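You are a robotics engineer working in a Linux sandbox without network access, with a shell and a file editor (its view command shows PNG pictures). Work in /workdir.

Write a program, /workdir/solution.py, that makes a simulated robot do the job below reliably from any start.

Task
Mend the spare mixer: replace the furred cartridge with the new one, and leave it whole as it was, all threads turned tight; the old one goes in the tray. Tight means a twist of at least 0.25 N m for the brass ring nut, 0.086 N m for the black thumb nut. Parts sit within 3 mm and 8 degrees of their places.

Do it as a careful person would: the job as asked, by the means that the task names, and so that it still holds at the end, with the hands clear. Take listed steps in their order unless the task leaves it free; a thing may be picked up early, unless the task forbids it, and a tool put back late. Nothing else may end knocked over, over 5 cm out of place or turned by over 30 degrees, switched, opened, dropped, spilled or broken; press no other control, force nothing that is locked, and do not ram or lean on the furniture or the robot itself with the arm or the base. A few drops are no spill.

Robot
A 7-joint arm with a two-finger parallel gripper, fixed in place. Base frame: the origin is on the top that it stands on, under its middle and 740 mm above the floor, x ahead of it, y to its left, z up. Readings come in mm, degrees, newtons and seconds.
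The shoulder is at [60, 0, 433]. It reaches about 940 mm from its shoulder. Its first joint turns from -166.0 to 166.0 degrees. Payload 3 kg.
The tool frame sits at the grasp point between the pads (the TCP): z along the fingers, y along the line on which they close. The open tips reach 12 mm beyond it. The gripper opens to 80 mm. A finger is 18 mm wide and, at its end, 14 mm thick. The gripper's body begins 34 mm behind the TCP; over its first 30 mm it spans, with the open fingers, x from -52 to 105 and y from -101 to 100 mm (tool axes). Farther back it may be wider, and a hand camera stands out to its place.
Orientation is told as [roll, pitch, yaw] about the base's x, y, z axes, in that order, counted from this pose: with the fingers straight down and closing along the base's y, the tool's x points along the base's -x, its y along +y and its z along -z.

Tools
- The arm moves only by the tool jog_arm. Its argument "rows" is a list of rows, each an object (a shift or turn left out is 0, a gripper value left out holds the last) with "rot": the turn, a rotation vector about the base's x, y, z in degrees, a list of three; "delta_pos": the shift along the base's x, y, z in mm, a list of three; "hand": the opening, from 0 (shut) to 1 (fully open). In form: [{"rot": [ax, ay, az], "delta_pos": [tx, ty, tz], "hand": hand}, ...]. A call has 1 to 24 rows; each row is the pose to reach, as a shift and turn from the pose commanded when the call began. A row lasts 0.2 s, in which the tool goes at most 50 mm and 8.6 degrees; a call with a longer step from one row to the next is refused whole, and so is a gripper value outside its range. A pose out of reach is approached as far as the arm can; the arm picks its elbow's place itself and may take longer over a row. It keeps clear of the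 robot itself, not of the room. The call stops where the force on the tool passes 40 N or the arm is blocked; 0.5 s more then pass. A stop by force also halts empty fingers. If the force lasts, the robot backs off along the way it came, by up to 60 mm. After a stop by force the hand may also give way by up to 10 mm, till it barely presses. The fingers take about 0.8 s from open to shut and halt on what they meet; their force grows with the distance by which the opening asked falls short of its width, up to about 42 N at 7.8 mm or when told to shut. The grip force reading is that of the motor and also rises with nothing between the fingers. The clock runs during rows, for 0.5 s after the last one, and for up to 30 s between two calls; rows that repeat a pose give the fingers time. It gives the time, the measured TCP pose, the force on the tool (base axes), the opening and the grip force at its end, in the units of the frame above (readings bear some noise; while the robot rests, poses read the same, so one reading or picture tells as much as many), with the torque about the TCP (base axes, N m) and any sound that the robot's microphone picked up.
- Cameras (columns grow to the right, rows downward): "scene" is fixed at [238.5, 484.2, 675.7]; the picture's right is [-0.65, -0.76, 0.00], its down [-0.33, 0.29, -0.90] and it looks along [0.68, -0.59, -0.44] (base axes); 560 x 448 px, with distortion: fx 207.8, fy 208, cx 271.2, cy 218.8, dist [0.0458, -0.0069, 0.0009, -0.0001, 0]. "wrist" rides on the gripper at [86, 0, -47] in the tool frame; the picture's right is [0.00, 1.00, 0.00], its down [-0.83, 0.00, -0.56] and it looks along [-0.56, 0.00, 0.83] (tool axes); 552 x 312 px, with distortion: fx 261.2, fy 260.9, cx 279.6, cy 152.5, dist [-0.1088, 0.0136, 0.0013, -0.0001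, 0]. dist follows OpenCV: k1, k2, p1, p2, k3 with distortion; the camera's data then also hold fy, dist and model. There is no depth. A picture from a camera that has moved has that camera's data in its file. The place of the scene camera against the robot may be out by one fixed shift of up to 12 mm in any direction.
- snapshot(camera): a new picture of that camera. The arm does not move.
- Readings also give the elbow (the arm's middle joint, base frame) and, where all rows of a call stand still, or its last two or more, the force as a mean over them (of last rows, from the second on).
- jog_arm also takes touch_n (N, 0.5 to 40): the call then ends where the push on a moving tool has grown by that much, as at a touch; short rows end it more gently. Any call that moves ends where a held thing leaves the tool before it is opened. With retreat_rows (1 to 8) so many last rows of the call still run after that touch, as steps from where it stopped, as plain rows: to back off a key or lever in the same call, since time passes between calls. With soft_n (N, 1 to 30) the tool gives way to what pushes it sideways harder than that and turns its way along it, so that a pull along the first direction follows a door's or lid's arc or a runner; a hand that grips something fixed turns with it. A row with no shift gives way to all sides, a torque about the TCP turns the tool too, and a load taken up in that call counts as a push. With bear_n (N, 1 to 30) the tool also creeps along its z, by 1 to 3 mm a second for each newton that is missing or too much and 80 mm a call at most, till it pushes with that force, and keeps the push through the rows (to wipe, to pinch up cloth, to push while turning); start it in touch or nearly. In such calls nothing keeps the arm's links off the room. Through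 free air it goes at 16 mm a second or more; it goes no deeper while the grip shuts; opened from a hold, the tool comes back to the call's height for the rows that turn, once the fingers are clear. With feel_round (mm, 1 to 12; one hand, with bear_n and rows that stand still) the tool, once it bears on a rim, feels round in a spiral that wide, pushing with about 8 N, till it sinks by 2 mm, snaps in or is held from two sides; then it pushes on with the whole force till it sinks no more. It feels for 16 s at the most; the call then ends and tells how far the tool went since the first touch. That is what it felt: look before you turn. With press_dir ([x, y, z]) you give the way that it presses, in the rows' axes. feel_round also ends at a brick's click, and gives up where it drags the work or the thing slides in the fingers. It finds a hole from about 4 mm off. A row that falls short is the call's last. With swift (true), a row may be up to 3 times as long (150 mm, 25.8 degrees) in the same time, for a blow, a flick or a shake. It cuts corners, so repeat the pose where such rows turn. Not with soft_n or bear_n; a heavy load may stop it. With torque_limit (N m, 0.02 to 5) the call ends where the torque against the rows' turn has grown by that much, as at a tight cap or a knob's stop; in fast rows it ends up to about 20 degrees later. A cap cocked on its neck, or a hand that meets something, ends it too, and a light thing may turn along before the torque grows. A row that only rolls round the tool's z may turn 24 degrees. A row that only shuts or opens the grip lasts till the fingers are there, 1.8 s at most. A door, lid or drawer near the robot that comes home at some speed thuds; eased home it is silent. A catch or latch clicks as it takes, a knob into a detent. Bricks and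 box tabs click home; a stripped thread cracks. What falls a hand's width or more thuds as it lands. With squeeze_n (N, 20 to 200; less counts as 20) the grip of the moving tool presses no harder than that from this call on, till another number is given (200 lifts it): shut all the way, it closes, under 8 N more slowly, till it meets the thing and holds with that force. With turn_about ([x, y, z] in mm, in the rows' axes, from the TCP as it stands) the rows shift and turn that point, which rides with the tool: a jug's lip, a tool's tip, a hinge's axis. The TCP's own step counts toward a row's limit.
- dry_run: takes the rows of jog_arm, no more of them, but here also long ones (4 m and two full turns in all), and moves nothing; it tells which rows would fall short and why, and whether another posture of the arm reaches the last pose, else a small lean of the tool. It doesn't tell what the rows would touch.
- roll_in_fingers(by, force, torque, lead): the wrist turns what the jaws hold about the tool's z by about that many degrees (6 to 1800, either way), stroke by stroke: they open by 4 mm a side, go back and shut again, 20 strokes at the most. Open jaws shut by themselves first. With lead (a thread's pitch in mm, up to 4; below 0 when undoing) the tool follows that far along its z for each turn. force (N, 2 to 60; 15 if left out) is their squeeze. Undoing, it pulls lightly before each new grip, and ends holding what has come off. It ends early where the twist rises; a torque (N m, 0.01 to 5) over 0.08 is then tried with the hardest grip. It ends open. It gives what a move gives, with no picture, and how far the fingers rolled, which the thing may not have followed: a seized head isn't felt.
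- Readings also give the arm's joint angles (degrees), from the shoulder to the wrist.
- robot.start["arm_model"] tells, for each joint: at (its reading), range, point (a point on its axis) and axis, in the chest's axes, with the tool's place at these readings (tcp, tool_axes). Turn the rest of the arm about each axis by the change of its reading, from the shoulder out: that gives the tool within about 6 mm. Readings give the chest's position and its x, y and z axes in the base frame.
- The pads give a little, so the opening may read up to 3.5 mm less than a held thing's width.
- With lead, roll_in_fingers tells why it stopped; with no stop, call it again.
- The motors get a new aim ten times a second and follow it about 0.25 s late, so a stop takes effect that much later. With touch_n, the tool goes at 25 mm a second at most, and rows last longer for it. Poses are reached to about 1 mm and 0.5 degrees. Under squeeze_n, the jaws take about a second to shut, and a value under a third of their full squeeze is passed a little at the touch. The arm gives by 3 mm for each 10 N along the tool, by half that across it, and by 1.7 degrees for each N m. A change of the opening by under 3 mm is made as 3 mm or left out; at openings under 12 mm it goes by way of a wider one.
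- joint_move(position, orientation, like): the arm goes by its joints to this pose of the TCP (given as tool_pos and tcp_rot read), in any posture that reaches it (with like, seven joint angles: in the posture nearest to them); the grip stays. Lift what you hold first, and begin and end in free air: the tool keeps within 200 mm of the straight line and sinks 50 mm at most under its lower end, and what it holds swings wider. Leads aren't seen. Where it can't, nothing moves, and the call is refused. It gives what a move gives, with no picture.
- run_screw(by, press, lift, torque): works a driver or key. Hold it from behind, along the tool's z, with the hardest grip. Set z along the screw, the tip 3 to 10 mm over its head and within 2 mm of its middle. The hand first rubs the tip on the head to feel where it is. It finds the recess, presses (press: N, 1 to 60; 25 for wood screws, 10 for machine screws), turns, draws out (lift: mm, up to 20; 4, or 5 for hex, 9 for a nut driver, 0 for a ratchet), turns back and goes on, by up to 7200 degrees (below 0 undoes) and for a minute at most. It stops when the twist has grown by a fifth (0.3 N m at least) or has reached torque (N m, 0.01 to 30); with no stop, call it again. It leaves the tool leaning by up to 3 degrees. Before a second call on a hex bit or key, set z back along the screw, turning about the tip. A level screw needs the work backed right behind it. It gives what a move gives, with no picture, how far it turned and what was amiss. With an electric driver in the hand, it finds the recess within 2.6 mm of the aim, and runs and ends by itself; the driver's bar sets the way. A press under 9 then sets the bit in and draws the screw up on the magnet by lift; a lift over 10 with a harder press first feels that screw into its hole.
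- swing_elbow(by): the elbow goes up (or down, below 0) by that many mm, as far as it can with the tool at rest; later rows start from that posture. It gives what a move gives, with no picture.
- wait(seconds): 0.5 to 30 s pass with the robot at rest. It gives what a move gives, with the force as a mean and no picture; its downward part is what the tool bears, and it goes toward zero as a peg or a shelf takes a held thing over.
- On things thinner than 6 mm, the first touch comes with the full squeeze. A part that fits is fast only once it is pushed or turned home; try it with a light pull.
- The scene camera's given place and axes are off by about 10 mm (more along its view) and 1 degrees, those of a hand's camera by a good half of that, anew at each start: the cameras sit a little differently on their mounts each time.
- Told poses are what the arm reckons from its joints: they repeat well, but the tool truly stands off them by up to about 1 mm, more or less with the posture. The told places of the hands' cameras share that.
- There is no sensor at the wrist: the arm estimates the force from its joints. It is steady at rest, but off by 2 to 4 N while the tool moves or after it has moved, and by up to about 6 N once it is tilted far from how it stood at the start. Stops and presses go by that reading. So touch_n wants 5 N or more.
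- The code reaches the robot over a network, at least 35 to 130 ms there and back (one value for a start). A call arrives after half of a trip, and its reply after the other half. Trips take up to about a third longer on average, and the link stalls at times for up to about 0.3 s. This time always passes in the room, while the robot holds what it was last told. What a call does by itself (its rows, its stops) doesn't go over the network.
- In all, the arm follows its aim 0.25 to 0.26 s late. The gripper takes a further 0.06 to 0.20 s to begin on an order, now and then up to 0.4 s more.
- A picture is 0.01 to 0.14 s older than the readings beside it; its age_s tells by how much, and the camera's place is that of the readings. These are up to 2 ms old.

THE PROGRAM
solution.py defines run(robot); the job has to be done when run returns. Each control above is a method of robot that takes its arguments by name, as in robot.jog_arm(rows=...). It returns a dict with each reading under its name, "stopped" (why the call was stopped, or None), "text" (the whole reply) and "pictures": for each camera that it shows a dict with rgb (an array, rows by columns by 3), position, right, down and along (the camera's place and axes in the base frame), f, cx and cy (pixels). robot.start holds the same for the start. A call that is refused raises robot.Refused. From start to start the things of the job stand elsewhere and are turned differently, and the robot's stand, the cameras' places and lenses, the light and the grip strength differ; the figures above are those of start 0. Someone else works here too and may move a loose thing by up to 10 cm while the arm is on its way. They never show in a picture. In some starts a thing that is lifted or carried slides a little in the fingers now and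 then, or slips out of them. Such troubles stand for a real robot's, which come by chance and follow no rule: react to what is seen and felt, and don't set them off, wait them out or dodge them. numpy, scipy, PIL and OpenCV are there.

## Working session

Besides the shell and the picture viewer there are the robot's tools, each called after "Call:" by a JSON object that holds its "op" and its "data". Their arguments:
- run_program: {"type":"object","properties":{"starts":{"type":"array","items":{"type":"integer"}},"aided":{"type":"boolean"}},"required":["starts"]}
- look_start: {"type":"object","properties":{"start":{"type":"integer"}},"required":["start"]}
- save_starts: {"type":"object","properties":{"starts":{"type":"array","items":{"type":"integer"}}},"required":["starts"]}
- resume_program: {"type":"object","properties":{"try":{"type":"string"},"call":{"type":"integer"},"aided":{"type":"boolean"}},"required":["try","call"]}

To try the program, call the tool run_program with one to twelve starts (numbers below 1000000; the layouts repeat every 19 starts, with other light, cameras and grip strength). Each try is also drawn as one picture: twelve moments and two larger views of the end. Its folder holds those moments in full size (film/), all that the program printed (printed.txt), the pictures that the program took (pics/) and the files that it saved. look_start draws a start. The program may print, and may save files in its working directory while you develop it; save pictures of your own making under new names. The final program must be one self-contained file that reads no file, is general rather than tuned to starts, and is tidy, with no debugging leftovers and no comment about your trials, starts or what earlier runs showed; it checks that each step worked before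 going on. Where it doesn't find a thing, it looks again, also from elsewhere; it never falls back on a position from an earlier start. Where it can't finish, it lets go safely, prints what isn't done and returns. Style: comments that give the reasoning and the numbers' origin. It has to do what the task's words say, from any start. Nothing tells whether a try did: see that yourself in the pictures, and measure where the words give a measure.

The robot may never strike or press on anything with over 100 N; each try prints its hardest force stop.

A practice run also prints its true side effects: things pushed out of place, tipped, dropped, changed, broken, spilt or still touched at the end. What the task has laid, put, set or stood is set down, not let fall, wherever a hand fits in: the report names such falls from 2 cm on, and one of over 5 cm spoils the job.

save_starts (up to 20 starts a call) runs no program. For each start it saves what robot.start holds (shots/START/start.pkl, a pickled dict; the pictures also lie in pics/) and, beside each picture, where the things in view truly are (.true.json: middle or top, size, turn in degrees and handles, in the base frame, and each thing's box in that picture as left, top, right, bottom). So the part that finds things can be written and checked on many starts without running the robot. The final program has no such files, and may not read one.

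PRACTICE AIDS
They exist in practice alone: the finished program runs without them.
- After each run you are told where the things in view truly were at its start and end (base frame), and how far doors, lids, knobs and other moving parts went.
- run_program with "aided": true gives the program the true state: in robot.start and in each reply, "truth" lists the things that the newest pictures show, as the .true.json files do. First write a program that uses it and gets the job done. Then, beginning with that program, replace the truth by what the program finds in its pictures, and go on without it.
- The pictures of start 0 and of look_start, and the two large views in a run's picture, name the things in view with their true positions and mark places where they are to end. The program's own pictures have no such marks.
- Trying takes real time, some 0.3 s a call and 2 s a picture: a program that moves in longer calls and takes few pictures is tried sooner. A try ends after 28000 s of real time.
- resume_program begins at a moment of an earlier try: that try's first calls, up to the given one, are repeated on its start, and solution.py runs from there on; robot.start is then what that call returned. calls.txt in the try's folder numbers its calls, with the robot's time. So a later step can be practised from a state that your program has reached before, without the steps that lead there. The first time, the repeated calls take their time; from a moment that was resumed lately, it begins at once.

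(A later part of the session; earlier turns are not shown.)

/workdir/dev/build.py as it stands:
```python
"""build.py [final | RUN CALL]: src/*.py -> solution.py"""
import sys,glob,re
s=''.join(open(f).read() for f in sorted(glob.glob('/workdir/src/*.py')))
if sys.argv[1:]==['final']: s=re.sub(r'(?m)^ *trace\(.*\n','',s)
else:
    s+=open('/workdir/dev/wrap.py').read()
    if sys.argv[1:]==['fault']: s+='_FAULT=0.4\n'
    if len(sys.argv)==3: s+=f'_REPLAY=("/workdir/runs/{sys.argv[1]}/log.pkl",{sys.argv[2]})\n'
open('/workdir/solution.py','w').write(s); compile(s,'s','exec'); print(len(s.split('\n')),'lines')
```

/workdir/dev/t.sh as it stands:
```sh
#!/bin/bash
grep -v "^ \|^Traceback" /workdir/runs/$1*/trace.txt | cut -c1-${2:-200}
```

```bash
cd /workdir; python dev/build.py final && python dev/lint.py; dev/t.sh 040_start1002 200 | grep -v -E "felt|pull|press|sight|ground|confirm" | grep -E "lever|!!" | head -90
```

```text
1995 lines
unused def run
unused local edges eye
undefined set()
63 115s !! jog_arm ft_torque: [0.09, 0.22, -0.05] | heard: thud | INJECTED: left the tool
113 195s grip lever 39.30 [0.57 0.14 -0.30 0.21 0.07 0.40]
115 199s put lever [441.6 335.9 13.8 0.00 0.00 75.5] 21.81
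115 199s INJECT lever
116 201s !! jog_arm ft_torque: [0.25, -0.06, 0.09] | heard: thud | INJECTED: left the tool
116 201s SETBACK the lever has slipped out of the fingers
127 212s seated lever 0.53 (0.00 0.97) [-7.54 -2.04 36.4] 49.15 -1.26
130 246s examine lever [0.49] [517.9 242.5 38.4] 1.09 -150.76
135 269s examine lever [0.49 0.55] [465.0 207.5 41.2] 28.92 52.28
135 269s nudge lever [445.6 209.6 51.6 -31.8 -31.9 135.1] [396.1 160.0 51.6 -31.8 -31.9 135.1]
144 321s examine lever [0.68] [458.5 167.7 55.4] 169.37 59.71
146 337s examine lever [0.79 0.71] [453.6 167.5 34.6] 0.00 70.92
146 337s nudge lever [402.9 103.4 50.6 0.00 0.00 -29.9] [425.3 142.4 50.6 0.00 0.00 -29.9]
153 380s examine lever [0.57] [460.1 223.9 10.8] 30.23 85.87
156 407s examine lever [0.52 0.49] [449.2 214.4 22.4] 25.78 77.68
156 407s pick lever [458.9 270.7 26.0 -38.1 8.32 77.7] 16
168 447s grip lever 16.20 [-0.68 0.19 0.21 0.01 0.06 0.15]
169 448s SETBACK the lever has shifted in the fingers
170 448s hold lever 0.36 -5.92 free 0.41 [-1.80 0.35 4.29] 0.89 False
170 448s put lever [486.8 360.1 32.4 -8.52 8.45 45.3] 17.65
173 453s hold lever 0.23 -3.77 free 0.32 [2.31 0.28 -42.4] 59.92 False
173 453s put lever [486.8 360.1 32.4 -8.52 8.45 45.3] 17.65
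175 455s hold lever 0.24 -3.59 free 0.31 [2.32 0.29 -42.5] 59.51 False
178 463s down lever [0.62 0.01 8.71 -0.22 0.20 0.04] 0.20 [452.4 324.8 0.00]
185 471s examine lever [0.55] [471.6 322.1 19.9] 90.00 33.56
188 485s examine lever [0.63 0.66] [471.5 321.7 21.6] 90.00 36.33
197 515s !! jog_arm ft_torque: [0.21, 0.14, -0.19] | heard: pop
401 890s !! roll_in_fingers ft_torque: [0.12, 0.16, -0.12] | fingers rolled: 2.0 | strokes: 2 | stopped: the twist at the wrist rose to the torque asked for
462 981s !! jog_arm ft_torque: [0.22, 0.38, 0.03] | heard: snap
476 994s pick lever [465.1 330.4 36.5 0.00 0.00 36.3] 21.60
485 1006s grip lever 20.80 [-0.08 -0.04 0.24 -0.06 0.08 -0.03]
486 1007s put lever [451.8 324.8 36.6 0.00 -0.00 45.1] 17.65
489 1010s hold lever 0.77 -0.12 free 0.79 [-3.99 0.26 4.81] 0.42 False
490 1016s down lever [0.21 0.31 -0.05 -0.14 -0.00 -0.07] 3.10 [459.7 317.5 21.6]
498 1026s examine lever [0.62] [462.4 316.7 19.9] 90.00 45.74
502 1040s examine lever [0.61 0.63] [462.0 316.7 20.0] 90.00 46.37
502 1040s pick lever [454.2 324.2 34.9 0.00 0.00 46.4] 21.60
513 1065s grip lever 20.80 [0.01 -0.21 -0.54 -0.28 -0.01 0.03]
514 1066s put lever [451.7 324.7 34.1 0.00 -0.00 45.1] 17.65
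517 1068s hold lever 0.77 0.94 free 0.89 [-3.48 0.08 3.24] 0.16 False
518 1074s down lever [0.07 0.17 0.55 -0.28 -0.00 0.00] 0.30 [459.6 317.3 20.0]
526 1084s examine lever [0.57] [467.3 312.2 19.9] 90.00 48.21
529 1098s examine lever [0.63 0.75] [467.3 312.1 20.7] 90.00 50.23
529 1098s pick lever [459.0 319.0 35.6 0.00 0.00 50.2] 21.60
540 1126s grip lever 20.80 [-0.39 -0.42 -0.60 -0.32 -0.38 0.07]
541 1127s put lever [451.5 324.5 34.9 0.00 -0.00 45.1] 17.65
544 1129s hold lever 0.74 0.34 free 0.91 [-3.51 0.14 3.88] 0.25 True
544 1129s put lever [472.8 410.7 57.9 0.00 -0.00 -14.9] 33.51
548 1136s hold lever 0.80 5.01 free 0.81 [0.52 0.36 -2.77] 0.44 False
551 1148s !! jog_arm ft_torque: [-0.25, -0.1, -0.05] | stopped in row 7: the force on the tool passed its limit at 51 N (the readings are from after the stop); the commanded pose is now the measured o
551 1148s down lever [-6.81 -26.4 -24.4 0.18 -0.46 -0.34] -1.10 [466.0 384.3 0.00]
559 1166s examine lever [0.76] [464.4 373.7 19.8] 90.00 -15.45
562 1174s examine lever [0.77 0.60] [464.2 373.5 19.8] 90.00 -14.87
562 1174s pick lever [467.0 384.0 34.7 0.00 0.00 -14.9] 21.60
573 1204s grip lever 20.80 [0.64 -0.13 0.63 -0.07 0.12 0.17]
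574 1205s put lever [452.3 325.3 35.3 0.00 -0.00 45.3] 17.65
577 1209s hold lever 0.69 -0.58 free 0.82 [-5.19 0.56 7.59] 0.80 True
577 1209s put lever [449.0 321.3 45.2 0.00 -0.00 44.5] 17.67
580 1212s hold lever 0.80 0.05 free 0.91 [2.10 -0.13 -2.81] 0.62 False
581 1217s down lever [0.29 -0.27 -1.46 -0.14 0.28 0.24] 0.50 [459.7 317.0 22.4]
589 1227s examine lever [0.81] [427.8 341.0 21.2] 173.80 46.30
592 1238s examine lever [0.79 0.73] [427.6 340.3 22.6] 173.22 46.46
592 1238s pick lever [428.3 341.4 15.2 13.0 -12.4 46.5] 39.40
603 1264s grip lever 39.90 [-0.77 -0.53 0.21 -0.15 -0.15 -0.37]
604 1266s put lever [405.5 265.2 88.8 -69.5 19.0 74.7] 36.76
605 1270s !! jog_arm ft_torque: [0.33, -0.02, 0.14] | stopped in row 10: the held thing left the tool; the commanded pose is now the measured one
605 1270s SETBACK the lever has slipped out of the fingers
611 1279s examine lever [0.72] [359.5 324.6 19.9] 90.00 56.16
614 1297s examine lever [0.80 0.71] [359.8 324.5 20.2] 90.00 54.86
614 1297s pick lever [368.7 318.3 35.1 0.00 0.00 54.9] 21.60
625 1324s grip lever 20.80 [0.28 -0.63 0.06 0.05 -0.28 -0.26]
626 1326s put lever [451.7 324.7 35.5 -0.00 0.00 44.8] 17.66
629 1328s hold lever 0.72 0.66 free 0.81 [-0.38 -0.26 -0.48] 0.30 False
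630 1334s down lever [0.14 0.34 -0.25 -0.07 -0.35 -0.00] 1.10 [444.5 332.8 20.2]
638 1344s examine lever [0.64] [436.2 346.0 19.9] 90.00 36.35
641 1358s examine lever [0.65 0.74] [436.2 346.2 20.3] 90.00 36.89
641 1358s pick lever [442.7 337.6 35.2 0.00 0.00 36.9] 21.60
651 1389s grip lever 20.80 [0.35 0.03 0.32 0.06 -0.08 -0.09]
652 1390s put lever [452.1 325.1 35.6 0.00 0.00 45.0] 17.66
655 1393s hold lever 0.73 0.39 free 0.88 [-3.49 -0.20 3.78] 0.51 True
655 1393s put lever [516.1 389.0 53.8 0.00 0.00 104.7] 35.83
659 1400s hold lever 0.86 0.01 free 0.87 [0.02 -0.01 0.00] 0.25 False
662 1410s !! jog_arm ft_torque: [0.16, -0.07, -0.16] | stopped in row 5: the force on the tool passed its limit at 54 N (the readings are from after the stop); the commanded pose is now the measured o
662 1410s down lever [-28.0 -7.59 -18.2 0.49 -0.29 -0.10] 0.50 [488.1 381.4 0.00]
667 1416s examine lever [0.58] [501.3 392.7 24.4] 92.67 86.35
670 1424s examine lever [0.77 0.75] [479.4 379.6 19.9] 90.00 104.86
670 1424s pick lever [489.8 382.3 34.8 0.00 0.00 104.9] 21.60
679 1453s grip lever 20.80 [0.30 -0.10 -0.01 0.19 0.05 0.04]
680 1454s put lever [451.8 324.8 35.1 0.00 0.00 45.1] 17.65
683 1458s hold lever 0.79 0.73 free 0.82 [0.38 -0.29 -0.95] 0.40 False
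```

Call:
{"op": "run_program", "data": {"starts": [165,166,167,168,169,170,171,172,173,174,175,176]}}

```text
start 165: the program ran to its end; ended at 751 s after 448 calls; force stops 0; side effects: none; picture: runs/041_start165/film.png
truly, at the start (base frame, mm): new cartridge middle [571.0, 394.0, 40.0], turned -156.0 degrees; chrome tap lever middle [349.0, 363.0, 161.0], turned 45.0 degrees; chrome collar middle [325.0, 339.0, 127.0], turned 45.0 degrees; black thumb nut middle [325.0, 339.0, 174.0], turned 45.0 degrees; tray top [520.0, 534.0, 14.0], turned 45.0 degrees; tap leaflet middle [193.0, 702.0, 133.0], turned 62.0 degrees
truly, at the end (base frame, mm): chrome tap lever middle [350.0, 364.0, 161.0], turned 45.0 degrees; chrome collar middle [326.0, 340.0, 127.0], turned 46.0 degrees; black thumb nut middle [326.0, 340.0, 174.0], turned 67.0 degrees; furred cartridge middle [521.0, 534.0, 54.0], turned 44.0 degrees; tray top [520.0, 534.0, 14.0], turned 45.0 degrees; spare mixer middle [348.0, 362.0, 67.0], turned 45.0 degrees; tap parts board middle [347.0, 361.0, 5.0], turned 45.0 degrees; tray middle [520.0, 534.0, 24.0], turned 45.0 degrees
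Setback: the ring nut isn't where it was.
The mixer is mended.

start 166: the program ran to its end; ended at 716 s after 427 calls; force stops 0; side effects: none; picture: runs/041_start166/film.png
truly, at the start (base frame, mm): new cartridge middle [681.0, 216.0, 50.0], turned 105.0 degrees; chrome tap lever middle [526.0, 186.0, 161.0], turned 45.0 degrees; chrome collar middle [502.0, 163.0, 127.0], turned 45.0 degrees; black thumb nut middle [502.0, 163.0, 174.0], turned 45.0 degrees; tray top [696.0, 357.0, 14.0], turned 45.0 degrees; tap leaflet middle [238.0, 439.0, 133.0], turned 59.0 degrees; spare mixer middle [524.0, 185.0, 67.0], turned 45.0 degrees; tap parts board middle [523.0, 184.0, 5.0], turned 45.0 degrees; tray middle [696.0, 357.0, 24.0], turned 45.0 degrees
truly, at the end (base frame, mm): chrome tap lever middle [526.0, 186.0, 161.0], turned 45.0 degrees; chrome collar middle [502.0, 162.0, 127.0], turned 47.0 degrees; black thumb nut middle [502.0, 162.0, 174.0], turned 147.0 degrees; furred cartridge middle [697.0, 358.0, 54.0], turned 45.0 degrees; tray top [697.0, 357.0, 14.0], turned 45.0 degrees; spare mixer middle [524.0, 184.0, 67.0], turned 45.0 degrees; tap parts board middle [523.0, 184.0, 5.0], turned 45.0 degrees; tray middle [697.0, 357.0, 24.0], turned 45.0 degrees; tap leaflet middle [238.0, 439.0, 133.0], turned 59.0 degrees
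Setback: the ring nut isn't where it was.
The mixer is mended.

start 167: the program ran to its end; ended at 715 s after 420 calls; force stops 0; side effects: none; picture: runs/041_start167/film.png
truly, at the start (base frame, mm): new cartridge middle [678.0, 136.0, 50.0], turned -9.0 degrees; chrome tap lever middle [526.0, 116.0, 161.0], turned 45.0 degrees; chrome collar middle [502.0, 92.0, 127.0], turned 45.0 degrees; black thumb nut middle [502.0, 92.0, 174.0], turned 45.0 degrees; tray top [696.0, 287.0, 14.0], turned 45.0 degrees; spare mixer middle [524.0, 114.0, 67.0], turned 45.0 degrees
truly, at the end (base frame, mm): chrome tap lever middle [526.0, 116.0, 161.0], turned 45.0 degrees; chrome collar middle [502.0, 92.0, 127.0], turned 45.0 degrees; black thumb nut middle [502.0, 92.0, 174.0], turned 169.0 degrees; furred cartridge middle [697.0, 288.0, 54.0], turned 45.0 degrees; tray top [697.0, 287.0, 14.0], turned 45.0 degrees; spare mixer middle [524.0, 114.0, 67.0], turned 45.0 degrees; tap parts board middle [523.0, 113.0, 5.0], turned 45.0 degrees; tray middle [697.0, 287.0, 24.0], turned 45.0 degrees; tap leaflet middle [288.0, 371.0, 133.0], turned 21.0 degrees
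Setback: the thumb nut has slipped out of the fingers.
The mixer is mended.

start 168: the program ran to its end; ended at 690 s after 412 calls; force stops 0; side effects: none; picture: runs/041_start168/film.png
truly, at the start (base frame, mm): new cartridge middle [233.0, 566.0, 50.0], turned 84.0 degrees; chrome tap lever middle [240.0, 403.0, 161.0], turned 90.0 degrees; chrome collar middle [240.0, 370.0, 127.0], turned 90.0 degrees; black thumb nut middle [240.0, 370.0, 174.0], turned 90.0 degrees; tray top [240.0, 645.0, 14.0], turned 90.0 degrees; tap leaflet middle [-95.0, 455.0, 133.0], turned 72.0 degrees
truly, at the end (base frame, mm): chrome tap lever middle [240.0, 405.0, 161.0], turned 91.0 degrees; chrome collar middle [240.0, 370.0, 127.0], turned 90.0 degrees; black thumb nut middle [240.0, 370.0, 174.0], turned 175.0 degrees; furred cartridge middle [241.0, 646.0, 54.0], turned 90.0 degrees; tray top [240.0, 645.0, 14.0], turned 90.0 degrees; spare mixer middle [240.0, 402.0, 67.0], turned 90.0 degrees; tap parts board middle [240.0, 400.0, 5.0], turned 90.0 degrees; tray middle [240.0, 645.0, 24.0], turned 90.0 degrees; tap leaflet middle [-95.0, 455.0, 133.0], turned 72.0 degrees
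The mixer is mended.

start 169: the program ran to its end; ended at 709 s after 428 calls; force stops 0; side effects: none; picture: runs/041_start169/film.png
truly, at the start (base frame, mm): new cartridge middle [359.0, 694.0, 40.0], turned 148.0 degrees; chrome tap lever middle [240.0, 503.0, 161.0], turned 90.0 degrees; chrome collar middle [240.0, 470.0, 127.0], turned 90.0 degrees
truly, at the end (base frame, mm): chrome tap lever middle [241.0, 504.0, 161.0], turned 90.0 degrees; chrome collar middle [241.0, 470.0, 127.0], turned 90.0 degrees; black thumb nut middle [241.0, 470.0, 174.0], turned -160.0 degrees; furred cartridge middle [239.0, 746.0, 54.0], turned 90.0 degrees; tray top [240.0, 745.0, 14.0], turned 90.0 degrees; spare mixer middle [241.0, 501.0, 67.0], turned 90.0 degrees; tap parts board middle [240.0, 500.0, 5.0], turned 90.0 degrees; tap leaflet middle [-44.0, 538.0, 133.0], turned 98.0 degrees; tray middle [240.0, 745.0, 24.0], turned 90.0 degrees
The mixer is mended.

start 170: the program ran to its end; ended at 716 s after 417 calls; force stops 0; side effects: none; picture: runs/041_start170/film.png
truly, at the start (base frame, mm): new cartridge middle [413.0, 645.0, 40.0], turned 180.0 degrees; chrome tap lever middle [290.0, 503.0, 161.0], turned 90.0 degrees; chrome collar middle [290.0, 470.0, 127.0], turned 90.0 degrees; black thumb nut middle [290.0, 470.0, 174.0], turned 90.0 degrees; tray top [290.0, 745.0, 14.0], turned 90.0 degrees; spare mixer middle [290.0, 501.0, 67.0], turned 90.0 degrees
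truly, at the end (base frame, mm): chrome tap lever middle [290.0, 504.0, 161.0], turned 91.0 degrees; chrome collar middle [290.0, 470.0, 127.0], turned 89.0 degrees; black thumb nut middle [290.0, 470.0, 174.0], turned -160.0 degrees; furred cartridge middle [291.0, 746.0, 54.0], turned 90.0 degrees; tray top [290.0, 745.0, 14.0], turned 90.0 degrees; spare mixer middle [290.0, 501.0, 67.0], turned 90.0 degrees; tap parts board middle [290.0, 500.0, 5.0], turned 90.0 degrees; tray middle [290.0, 745.0, 24.0], turned 90.0 degrees
The mixer is mended.

start 171: the program ran to its end; ended at 1342 s after 731 calls; force stops 1, the hardest at 40 N; side effects: none; picture: runs/041_start171/film.png
truly, at the start (base frame, mm): new cartridge middle [655.0, 203.0, 40.0], turned 30.0 degrees; chrome tap lever middle [490.0, 222.0, 161.0], turned 45.0 degrees; chrome collar middle [467.0, 198.0, 127.0], turned 45.0 degrees; black thumb nut middle [467.0, 198.0, 174.0], turned 45.0 degrees; tray top [661.0, 392.0, 14.0], turned 45.0 degrees; spare mixer middle [489.0, 220.0, 67.0], turned 45.0 degrees; tap parts board middle [488.0, 219.0, 5.0], turned 45.0 degrees; tap leaflet middle [181.0, 379.0, 133.0], turned 27.0 degrees
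truly, at the end (base frame, mm): chrome tap lever middle [491.0, 223.0, 161.0], turned 46.0 degrees; chrome collar middle [467.0, 199.0, 127.0], turned 43.0 degrees; black thumb nut middle [467.0, 199.0, 174.0], turned 137.0 degrees; furred cartridge middle [662.0, 393.0, 54.0], turned 45.0 degrees; tray top [661.0, 393.0, 14.0], turned 45.0 degrees; spare mixer middle [489.0, 221.0, 67.0], turned 45.0 degrees; tap parts board middle [488.0, 220.0, 5.0], turned 45.0 degrees; tap leaflet middle [181.0, 379.0, 133.0], turned 27.0 degrees; tray middle [661.0, 393.0, 24.0], turned 45.0 degrees
Setback: the ring nut jams.
Setback: the ring nut doesn't come off its thread.
Setback: the ring nut doesn't come off its thread.
Setback: the lever isn't where it was.
The mixer is mended.

start 172: the program ran to its end; ended at 854 s after 491 calls; force stops 0; side effects: none; picture: runs/041_start172/film.png
truly, at the start (base frame, mm): new cartridge middle [441.0, 551.0, 17.0], turned 97.0 degrees; chrome tap lever middle [290.0, 453.0, 161.0], turned 90.0 degrees; chrome collar middle [290.0, 420.0, 127.0], turned 90.0 degrees; black thumb nut middle [290.0, 420.0, 174.0], turned 90.0 degrees; tray top [290.0, 695.0, 14.0], turned 90.0 degrees; tap leaflet middle [9.0, 550.0, 133.0], turned 89.0 degrees
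truly, at the end (base frame, mm): chrome tap lever middle [291.0, 455.0, 161.0], turned 91.0 degrees; chrome collar middle [291.0, 420.0, 127.0], turned 93.0 degrees; black thumb nut middle [291.0, 420.0, 174.0], turned -171.0 degrees; furred cartridge middle [291.0, 697.0, 54.0], turned 90.0 degrees; tray top [290.0, 695.0, 14.0], turned 90.0 degrees; spare mixer middle [291.0, 452.0, 67.0], turned 90.0 degrees; tap parts board middle [290.0, 450.0, 5.0], turned 90.0 degrees; tap leaflet middle [9.0, 550.0, 133.0], turned 89.0 degrees; tray middle [290.0, 695.0, 24.0], turned 90.0 degrees
Setback: the lever has slipped out of the fingers.
The mixer is mended.

start 173: the program ran to its end; ended at 705 s after 423 calls; force stops 0; side effects: none; picture: runs/041_start173/film.png
truly, at the start (base frame, mm): new cartridge middle [361.0, 598.0, 40.0], turned 49.0 degrees; chrome tap lever middle [240.0, 503.0, 161.0], turned 90.0 degrees; chrome collar middle [240.0, 470.0, 127.0], turned 90.0 degrees; tray top [240.0, 745.0, 14.0], turned 90.0 degrees
truly, at the end (base frame, mm): chrome tap lever middle [240.0, 504.0, 161.0], turned 90.0 degrees; chrome collar middle [240.0, 470.0, 127.0], turned 90.0 degrees; black thumb nut middle [240.0, 470.0, 174.0], turned -158.0 degrees; furred cartridge middle [241.0, 746.0, 54.0], turned 90.0 degrees; tray top [240.0, 745.0, 14.0], turned 90.0 degrees; spare mixer middle [240.0, 502.0, 67.0], turned 90.0 degrees; tap parts board middle [240.0, 500.0, 5.0], turned 90.0 degrees; tray middle [240.0, 745.0, 24.0], turned 90.0 degrees
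The mixer is mended.

start 174: the program ran to its end; ended at 701 s after 416 calls; force stops 0; side effects: none; picture: runs/041_start174/film.png
truly, at the start (base frame, mm): new cartridge middle [426.0, 528.0, 40.0], turned 115.0 degrees; chrome tap lever middle [290.0, 403.0, 161.0], turned 90.0 degrees; chrome collar middle [290.0, 370.0, 127.0], turned 90.0 degrees; black thumb nut middle [290.0, 370.0, 174.0], turned 90.0 degrees; tray top [290.0, 645.0, 14.0], turned 90.0 degrees
truly, at the end (base frame, mm): chrome tap lever middle [290.0, 404.0, 161.0], turned 89.0 degrees; chrome collar middle [290.0, 370.0, 127.0], turned 90.0 degrees; black thumb nut middle [290.0, 370.0, 174.0], turned 176.0 degrees; furred cartridge middle [291.0, 645.0, 54.0], turned 90.0 degrees; tray top [290.0, 645.0, 14.0], turned 90.0 degrees; spare mixer middle [290.0, 401.0, 67.0], turned 90.0 degrees; tap parts board middle [290.0, 400.0, 5.0], turned 90.0 degrees; tray middle [290.0, 645.0, 24.0], turned 90.0 degrees; tap leaflet middle [-61.0, 491.0, 133.0], turned 80.0 degrees
The mixer is mended.

start 175: the program ran to its end; ended at 795 s after 464 calls; force stops 0; side effects: none; picture: runs/041_start175/film.png
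truly, at the start (base frame, mm): new cartridge middle [397.0, 558.0, 19.0], turned -89.0 degrees; chrome tap lever middle [240.0, 403.0, 161.0], turned 90.0 degrees; chrome collar middle [240.0, 370.0, 127.0], turned 90.0 degrees; black thumb nut middle [240.0, 370.0, 174.0], turned 90.0 degrees; tray top [240.0, 645.0, 14.0], turned 90.0 degrees; spare mixer middle [240.0, 401.0, 67.0], turned 90.0 degrees; tap parts board middle [240.0, 400.0, 5.0], turned 90.0 degrees; tray middle [240.0, 645.0, 24.0], turned 90.0 degrees
truly, at the end (base frame, mm): chrome tap lever middle [241.0, 404.0, 161.0], turned 89.0 degrees; chrome collar middle [241.0, 370.0, 127.0], turned 93.0 degrees; black thumb nut middle [241.0, 370.0, 174.0], turned 180.0 degrees; furred cartridge middle [237.0, 645.0, 54.0], turned 89.0 degrees; tray top [241.0, 645.0, 14.0], turned 90.0 degrees; spare mixer middle [241.0, 402.0, 67.0], turned 90.0 degrees; tap parts board middle [240.0, 400.0, 5.0], turned 90.0 degrees; tray middle [241.0, 645.0, 24.0], turned 90.0 degrees
The mixer is mended.

start 176: the program ran to its end; ended at 758 s after 453 calls; force stops 0; side effects: none; picture: runs/041_start176/film.png
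truly, at the start (base frame, mm): new cartridge middle [244.0, 440.0, 50.0], turned 68.0 degrees; chrome tap lever middle [340.0, 453.0, 161.0], turned 90.0 degrees; chrome collar middle [340.0, 420.0, 127.0], turned 90.0 degrees; black thumb nut middle [340.0, 420.0, 174.0], turned 90.0 degrees; tray top [340.0, 695.0, 14.0], turned 90.0 degrees; tap leaflet middle [-20.0, 458.0, 133.0], turned 72.0 degrees; spare mixer middle [340.0, 451.0, 67.0], turned 90.0 degrees; tap parts board middle [340.0, 450.0, 5.0], turned 90.0 degrees
truly, at the end (base frame, mm): chrome tap lever middle [340.0, 454.0, 161.0], turned 92.0 degrees; chrome collar middle [340.0, 420.0, 127.0], turned 90.0 degrees; black thumb nut middle [340.0, 420.0, 174.0], turned -148.0 degrees; furred cartridge middle [341.0, 696.0, 54.0], turned 90.0 degrees; tray top [340.0, 695.0, 14.0], turned 90.0 degrees; spare mixer middle [340.0, 451.0, 67.0], turned 90.0 degrees; tap parts board middle [340.0, 450.0, 5.0], turned 90.0 degrees; tray middle [340.0, 695.0, 24.0], turned 90.0 degrees; tap leaflet middle [-20.0, 458.0, 133.0], turned 72.0 degrees
The mixer is mended.
```

```bash
cd /workdir && cp solution.py old/final_041.py; python dev/build.py; dev/t.sh 040_start1002 200 | grep -v -E "felt|pull|press|sight|ground|confirm" | grep -E "lever|!!" | tail -n +91 | cut -c1-120
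```

```text
2071 lines
684 1465s down lever [0.52 1.02 -0.20 -0.00 -0.14 -0.14] 0.50 [444.8 333.5 20.0]
692 1474s examine lever [0.58] [435.6 349.4 15.7] 94.68 38.43
696 1488s examine lever [0.68 0.74] [435.6 346.5 19.8] 90.00 36.40
696 1488s pick lever [442.0 337.8 34.7 0.00 0.00 36.4] 21.60
704 1514s grip lever 20.80 [-0.12 -0.20 0.08 0.12 -0.16 0.10]
705 1515s put lever [451.8 324.8 35.1 0.00 0.00 45.2] 17.65
708 1518s hold lever 0.64 4.26 free 0.91 [0.44 -0.34 -0.32] 0.29 False
710 1524s down lever [0.15 0.25 0.60 0.14 -0.28 0.10] 6.00 [444.4 332.8 19.8]
718 1534s examine lever [0.56] [426.9 345.6 19.4] 102.11 35.43
720 1546s examine lever [0.65 0.74] [435.2 346.9 20.4] 90.00 36.70
720 1546s pick lever [441.7 338.2 35.3 0.00 0.00 36.7] 21.60
731 1579s grip lever 20.80 [-0.04 0.27 -0.32 0.30 0.10 0.10]
732 1580s !! jog_arm ft_torque: [0.17, 0.17, -0.16] | stopped in row 5: the held thing left the tool; the commanded pose
732 1580s SETBACK the lever has slipped out of the fingers
739 1588s examine lever [0.59] [432.3 346.3 19.9] 90.00 37.92
743 1606s examine lever [0.65 0.74] [432.7 346.4 19.8] 90.00 36.76
743 1606s pick lever [435.7 341.3 19.8 -21.6 -16.2 126.8] 39.40
756 1644s SETBACK the fingers missed the lever
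763 1654s examine lever [0.78] [455.3 311.4 21.3] 175.07 37.02
767 1664s examine lever [0.77 0.79] [455.7 311.6 22.2] 174.73 37.52
767 1664s pick lever [456.4 312.3 13.5 -0.13 -3.00 -2.48] 39.40
778 1690s grip lever 39.90 [-0.31 -0.43 0.15 0.40 -0.02 -0.01]
779 1692s put lever [417.1 291.4 72.8 -65.4 30.2 65.2] 39.54
782 1699s hold lever 0.63 -1.98 free 0.85 [-1.30 0.22 -0.45] 1.32 False
785 1711s down lever [35.8 64.7 -58.7 65.9 -30.0 -0.10] 4.20 [452.4 355.7 0.00]
790 1717s examine lever [0.75] [453.5 355.6 20.6] 173.88 104.95
793 1725s examine lever [0.74 0.67] [452.9 355.0 21.9] 174.47 104.47
793 1725s pick lever [452.5 355.9 15.4 18.9 -9.1 64.5] 39.40
802 1752s grip lever 39.60 [0.66 0.67 0.37 0.08 0.17 0.25]
803 1754s put lever [426.8 302.3 70.8 -65.1 30.7 64.7] 39.11
806 1759s hold lever 0.49 -3.05 free 0.73 [-3.15 0.53 0.29] 3.38 False
810 1772s down lever [25.8 44.9 -52.8 64.6 -30.4 -0.12] 4.20 [452.4 347.2 0.00]
815 1778s examine lever [0.72] [453.1 349.1 -0.00] 0.00 -150.69
818 1786s examine lever [0.73 0.85] [453.2 349.4 -0.00] 0.00 -150.11
818 1786s pick lever [453.2 349.4 14.0 0.00 0.00 9.9] 39.40
826 1812s grip lever 39.30 [-0.44 -0.25 -0.50 -0.12 0.08 -0.43]
828 1816s !! jog_arm ft_torque: [0.26, 0.01, 0.05] | heard: thud | stopped in row 13: the held thing left the tool; the 
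828 1816s SETBACK the lever has slipped out of the fingers
834 1824s examine lever [0.60] [321.5 345.2 28.8] 180.00 169.81
839 1841s examine lever [0.75 0.75] [322.8 346.1 21.7] 174.08 -77.21
839 1841s pick lever [323.4 345.2 15.6 14.5 19.1 142.8] 39.40
850 1864s grip lever 39.90 [0.24 -0.19 0.28 -0.33 0.12 0.36]
851 1866s put lever [433.1 329.0 21.8 -46.6 27.2 59.7] 32.95
857 1877s hold lever 0.57 -6.94 free 0.60 [-3.08 -0.36 1.08] 0.88 False
858 1884s down lever [-0.16 -0.05 -2.00 0.20 0.15 -0.10] 1.10 [436.2 333.8 21.7]
863 1891s examine lever [0.58] [414.6 311.7 28.8] 180.00 176.27
866 1901s examine lever [0.72 0.74] [416.6 312.7 22.3] 174.22 177.21
866 1901s pick lever [415.5 312.9 16.0 1.90 39.0 -2.79] 39.40
874 1929s grip lever 39.90 [-0.02 0.20 -0.39 -0.02 0.10 0.16]
875 1930s put lever [427.4 341.1 84.3 -44.0 43.6 225.3] 30.93
881 1945s hold lever 0.88 0.45 free 0.87 [0.34 -0.06 -0.38] 0.92 False
885 1958s down lever [39.9 42.4 -69.5 43.8 -43.2 0.24] 3.60 [467.5 383.1 0.00]
890 1964s examine lever [0.83] [466.8 383.3 -0.00] 0.00 -134.73
893 1973s examine lever [0.83 0.75] [466.8 383.1 -0.00] 0.00 -134.85
893 1973s pick lever [466.8 383.1 14.0 0.00 0.00 25.1] 39.40
905 2001s grip lever 39.30 [0.12 -0.34 0.80 -0.40 -0.08 -0.26]
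913 2015s hold lever 0.76 0.34 free 0.86 [0.31 -0.15 -0.62] 0.69 False
915 2022s lower lever (0 0 0) 146.20 (-0.40 -0.50 2.50) [0.37 -0.00 0.20 0.13 -0.04 0.08]
927 2036s seated lever 0.90 (1 1) [0.69 0.43 -0.12] 2.86 -0.02
978 2130s !! roll_in_fingers ft_torque: [0.03, 0.36, 0.06] | fingers rolled: 2.0 | strokes: 2 | stopped: the twist at th
```

Call:
{"op": "run_program", "data": {"starts": [171], "aided": true}}

```text
start 171: the program ran to its end; ended at 705 s after 420 calls; force stops 0; side effects: none; picture: runs/042_start171/film.png
truly, at the start (base frame, mm): new cartridge middle [655.0, 203.0, 40.0], turned 30.0 degrees; chrome tap lever middle [490.0, 222.0, 161.0], turned 45.0 degrees; chrome collar middle [467.0, 198.0, 127.0], turned 45.0 degrees; black thumb nut middle [467.0, 198.0, 174.0], turned 45.0 degrees; tray top [661.0, 392.0, 14.0], turned 45.0 degrees; spare mixer middle [489.0, 220.0, 67.0], turned 45.0 degrees; tap parts board middle [488.0, 219.0, 5.0], turned 45.0 degrees; tap leaflet middle [181.0, 379.0, 133.0], turned 27.0 degrees
truly, at the end (base frame, mm): chrome tap lever middle [491.0, 222.0, 161.0], turned 45.0 degrees; chrome collar middle [467.0, 198.0, 127.0], turned 45.0 degrees; black thumb nut middle [467.0, 198.0, 174.0], turned -105.0 degrees; furred cartridge middle [661.0, 394.0, 54.0], turned 45.0 degrees; tray top [661.0, 392.0, 14.0], turned 45.0 degrees; spare mixer middle [489.0, 220.0, 67.0], turned 45.0 degrees; tap parts board middle [488.0, 219.0, 5.0], turned 45.0 degrees; tap leaflet middle [181.0, 379.0, 133.0], turned 27.0 degrees; tray middle [661.0, 392.0, 24.0], turned 45.0 degrees
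The mixer is mended.
420 705s END cpu 41.36
```

View /workdir/runs/041_start171/film.png

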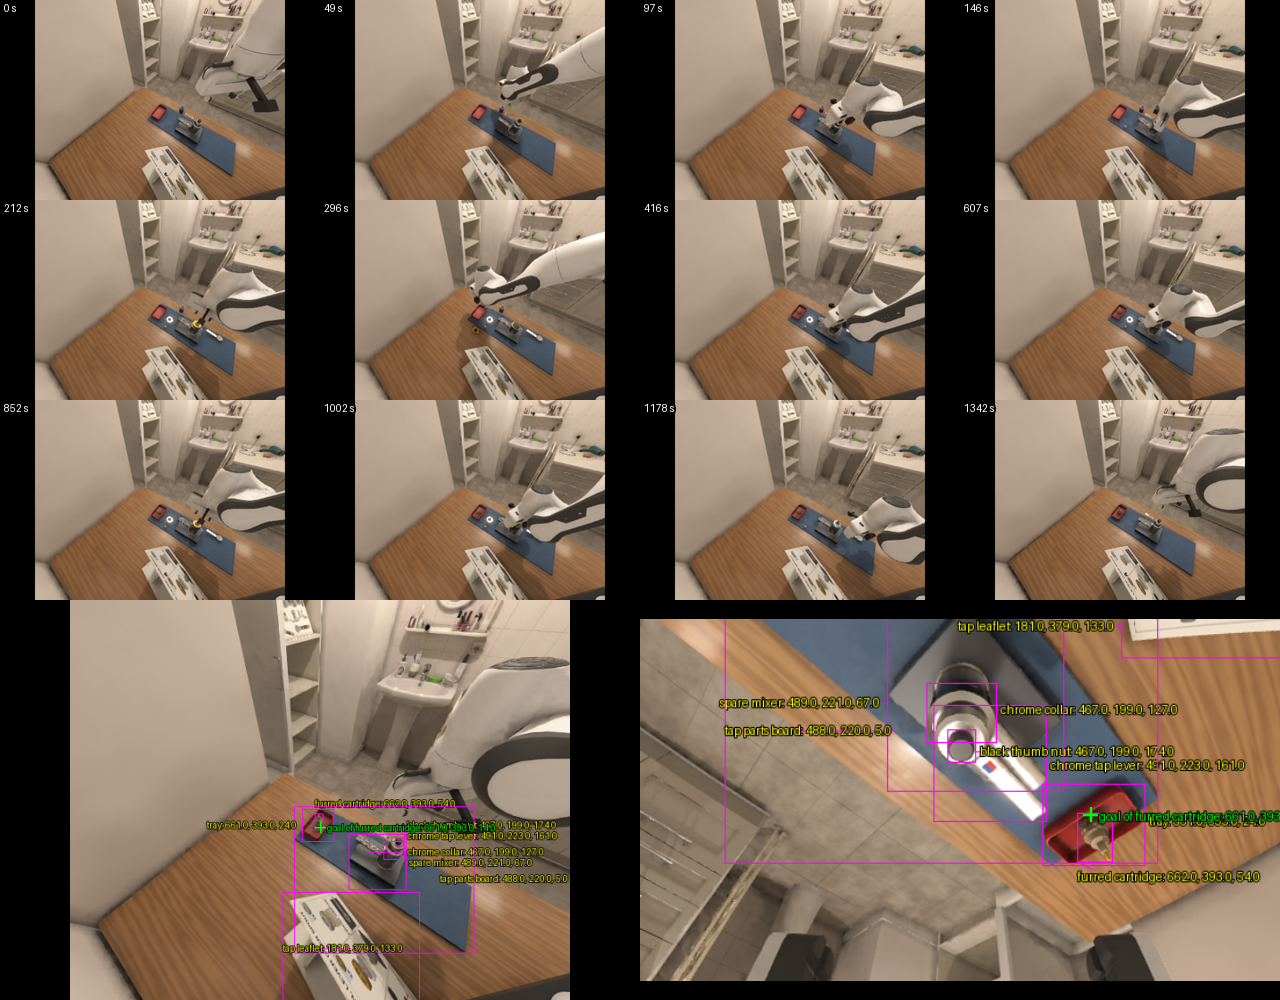

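```bash
cd /workdir && wc -l src/*.py && ls runs | tail -30
```

```text
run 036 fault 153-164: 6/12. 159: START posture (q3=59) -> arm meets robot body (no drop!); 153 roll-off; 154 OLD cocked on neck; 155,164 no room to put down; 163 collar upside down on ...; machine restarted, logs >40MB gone
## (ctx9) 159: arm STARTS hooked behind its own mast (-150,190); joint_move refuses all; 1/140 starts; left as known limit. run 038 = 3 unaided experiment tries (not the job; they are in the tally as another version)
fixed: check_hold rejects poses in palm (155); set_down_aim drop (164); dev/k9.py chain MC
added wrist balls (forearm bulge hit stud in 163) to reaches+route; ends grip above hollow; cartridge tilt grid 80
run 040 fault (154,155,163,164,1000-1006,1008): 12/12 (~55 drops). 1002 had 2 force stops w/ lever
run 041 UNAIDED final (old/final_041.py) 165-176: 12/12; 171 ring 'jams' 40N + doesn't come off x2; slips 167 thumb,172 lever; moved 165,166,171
   198 src/a_head.py
   109 src/b_models.py
   179 src/c_fit.py
   233 src/d_find.py
   239 src/e_arm.py
   178 src/f_bench.py
   525 src/g_hand.py
   353 src/h_job.py
  2014 total
036_start164
038_start159
038_start59
038_start73
039_start163
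040_start1000
040_start1001
040_start1002
040_start1003
040_start1004
040_start1005
040_start1006
040_start1008
040_start154
040_start155
040_start163
040_start164
041_start165
041_start166
041_start167
041_start168
041_start169
041_start170
041_start171
041_start172
041_start173
041_start174
041_start175
041_start176
042_start171
```

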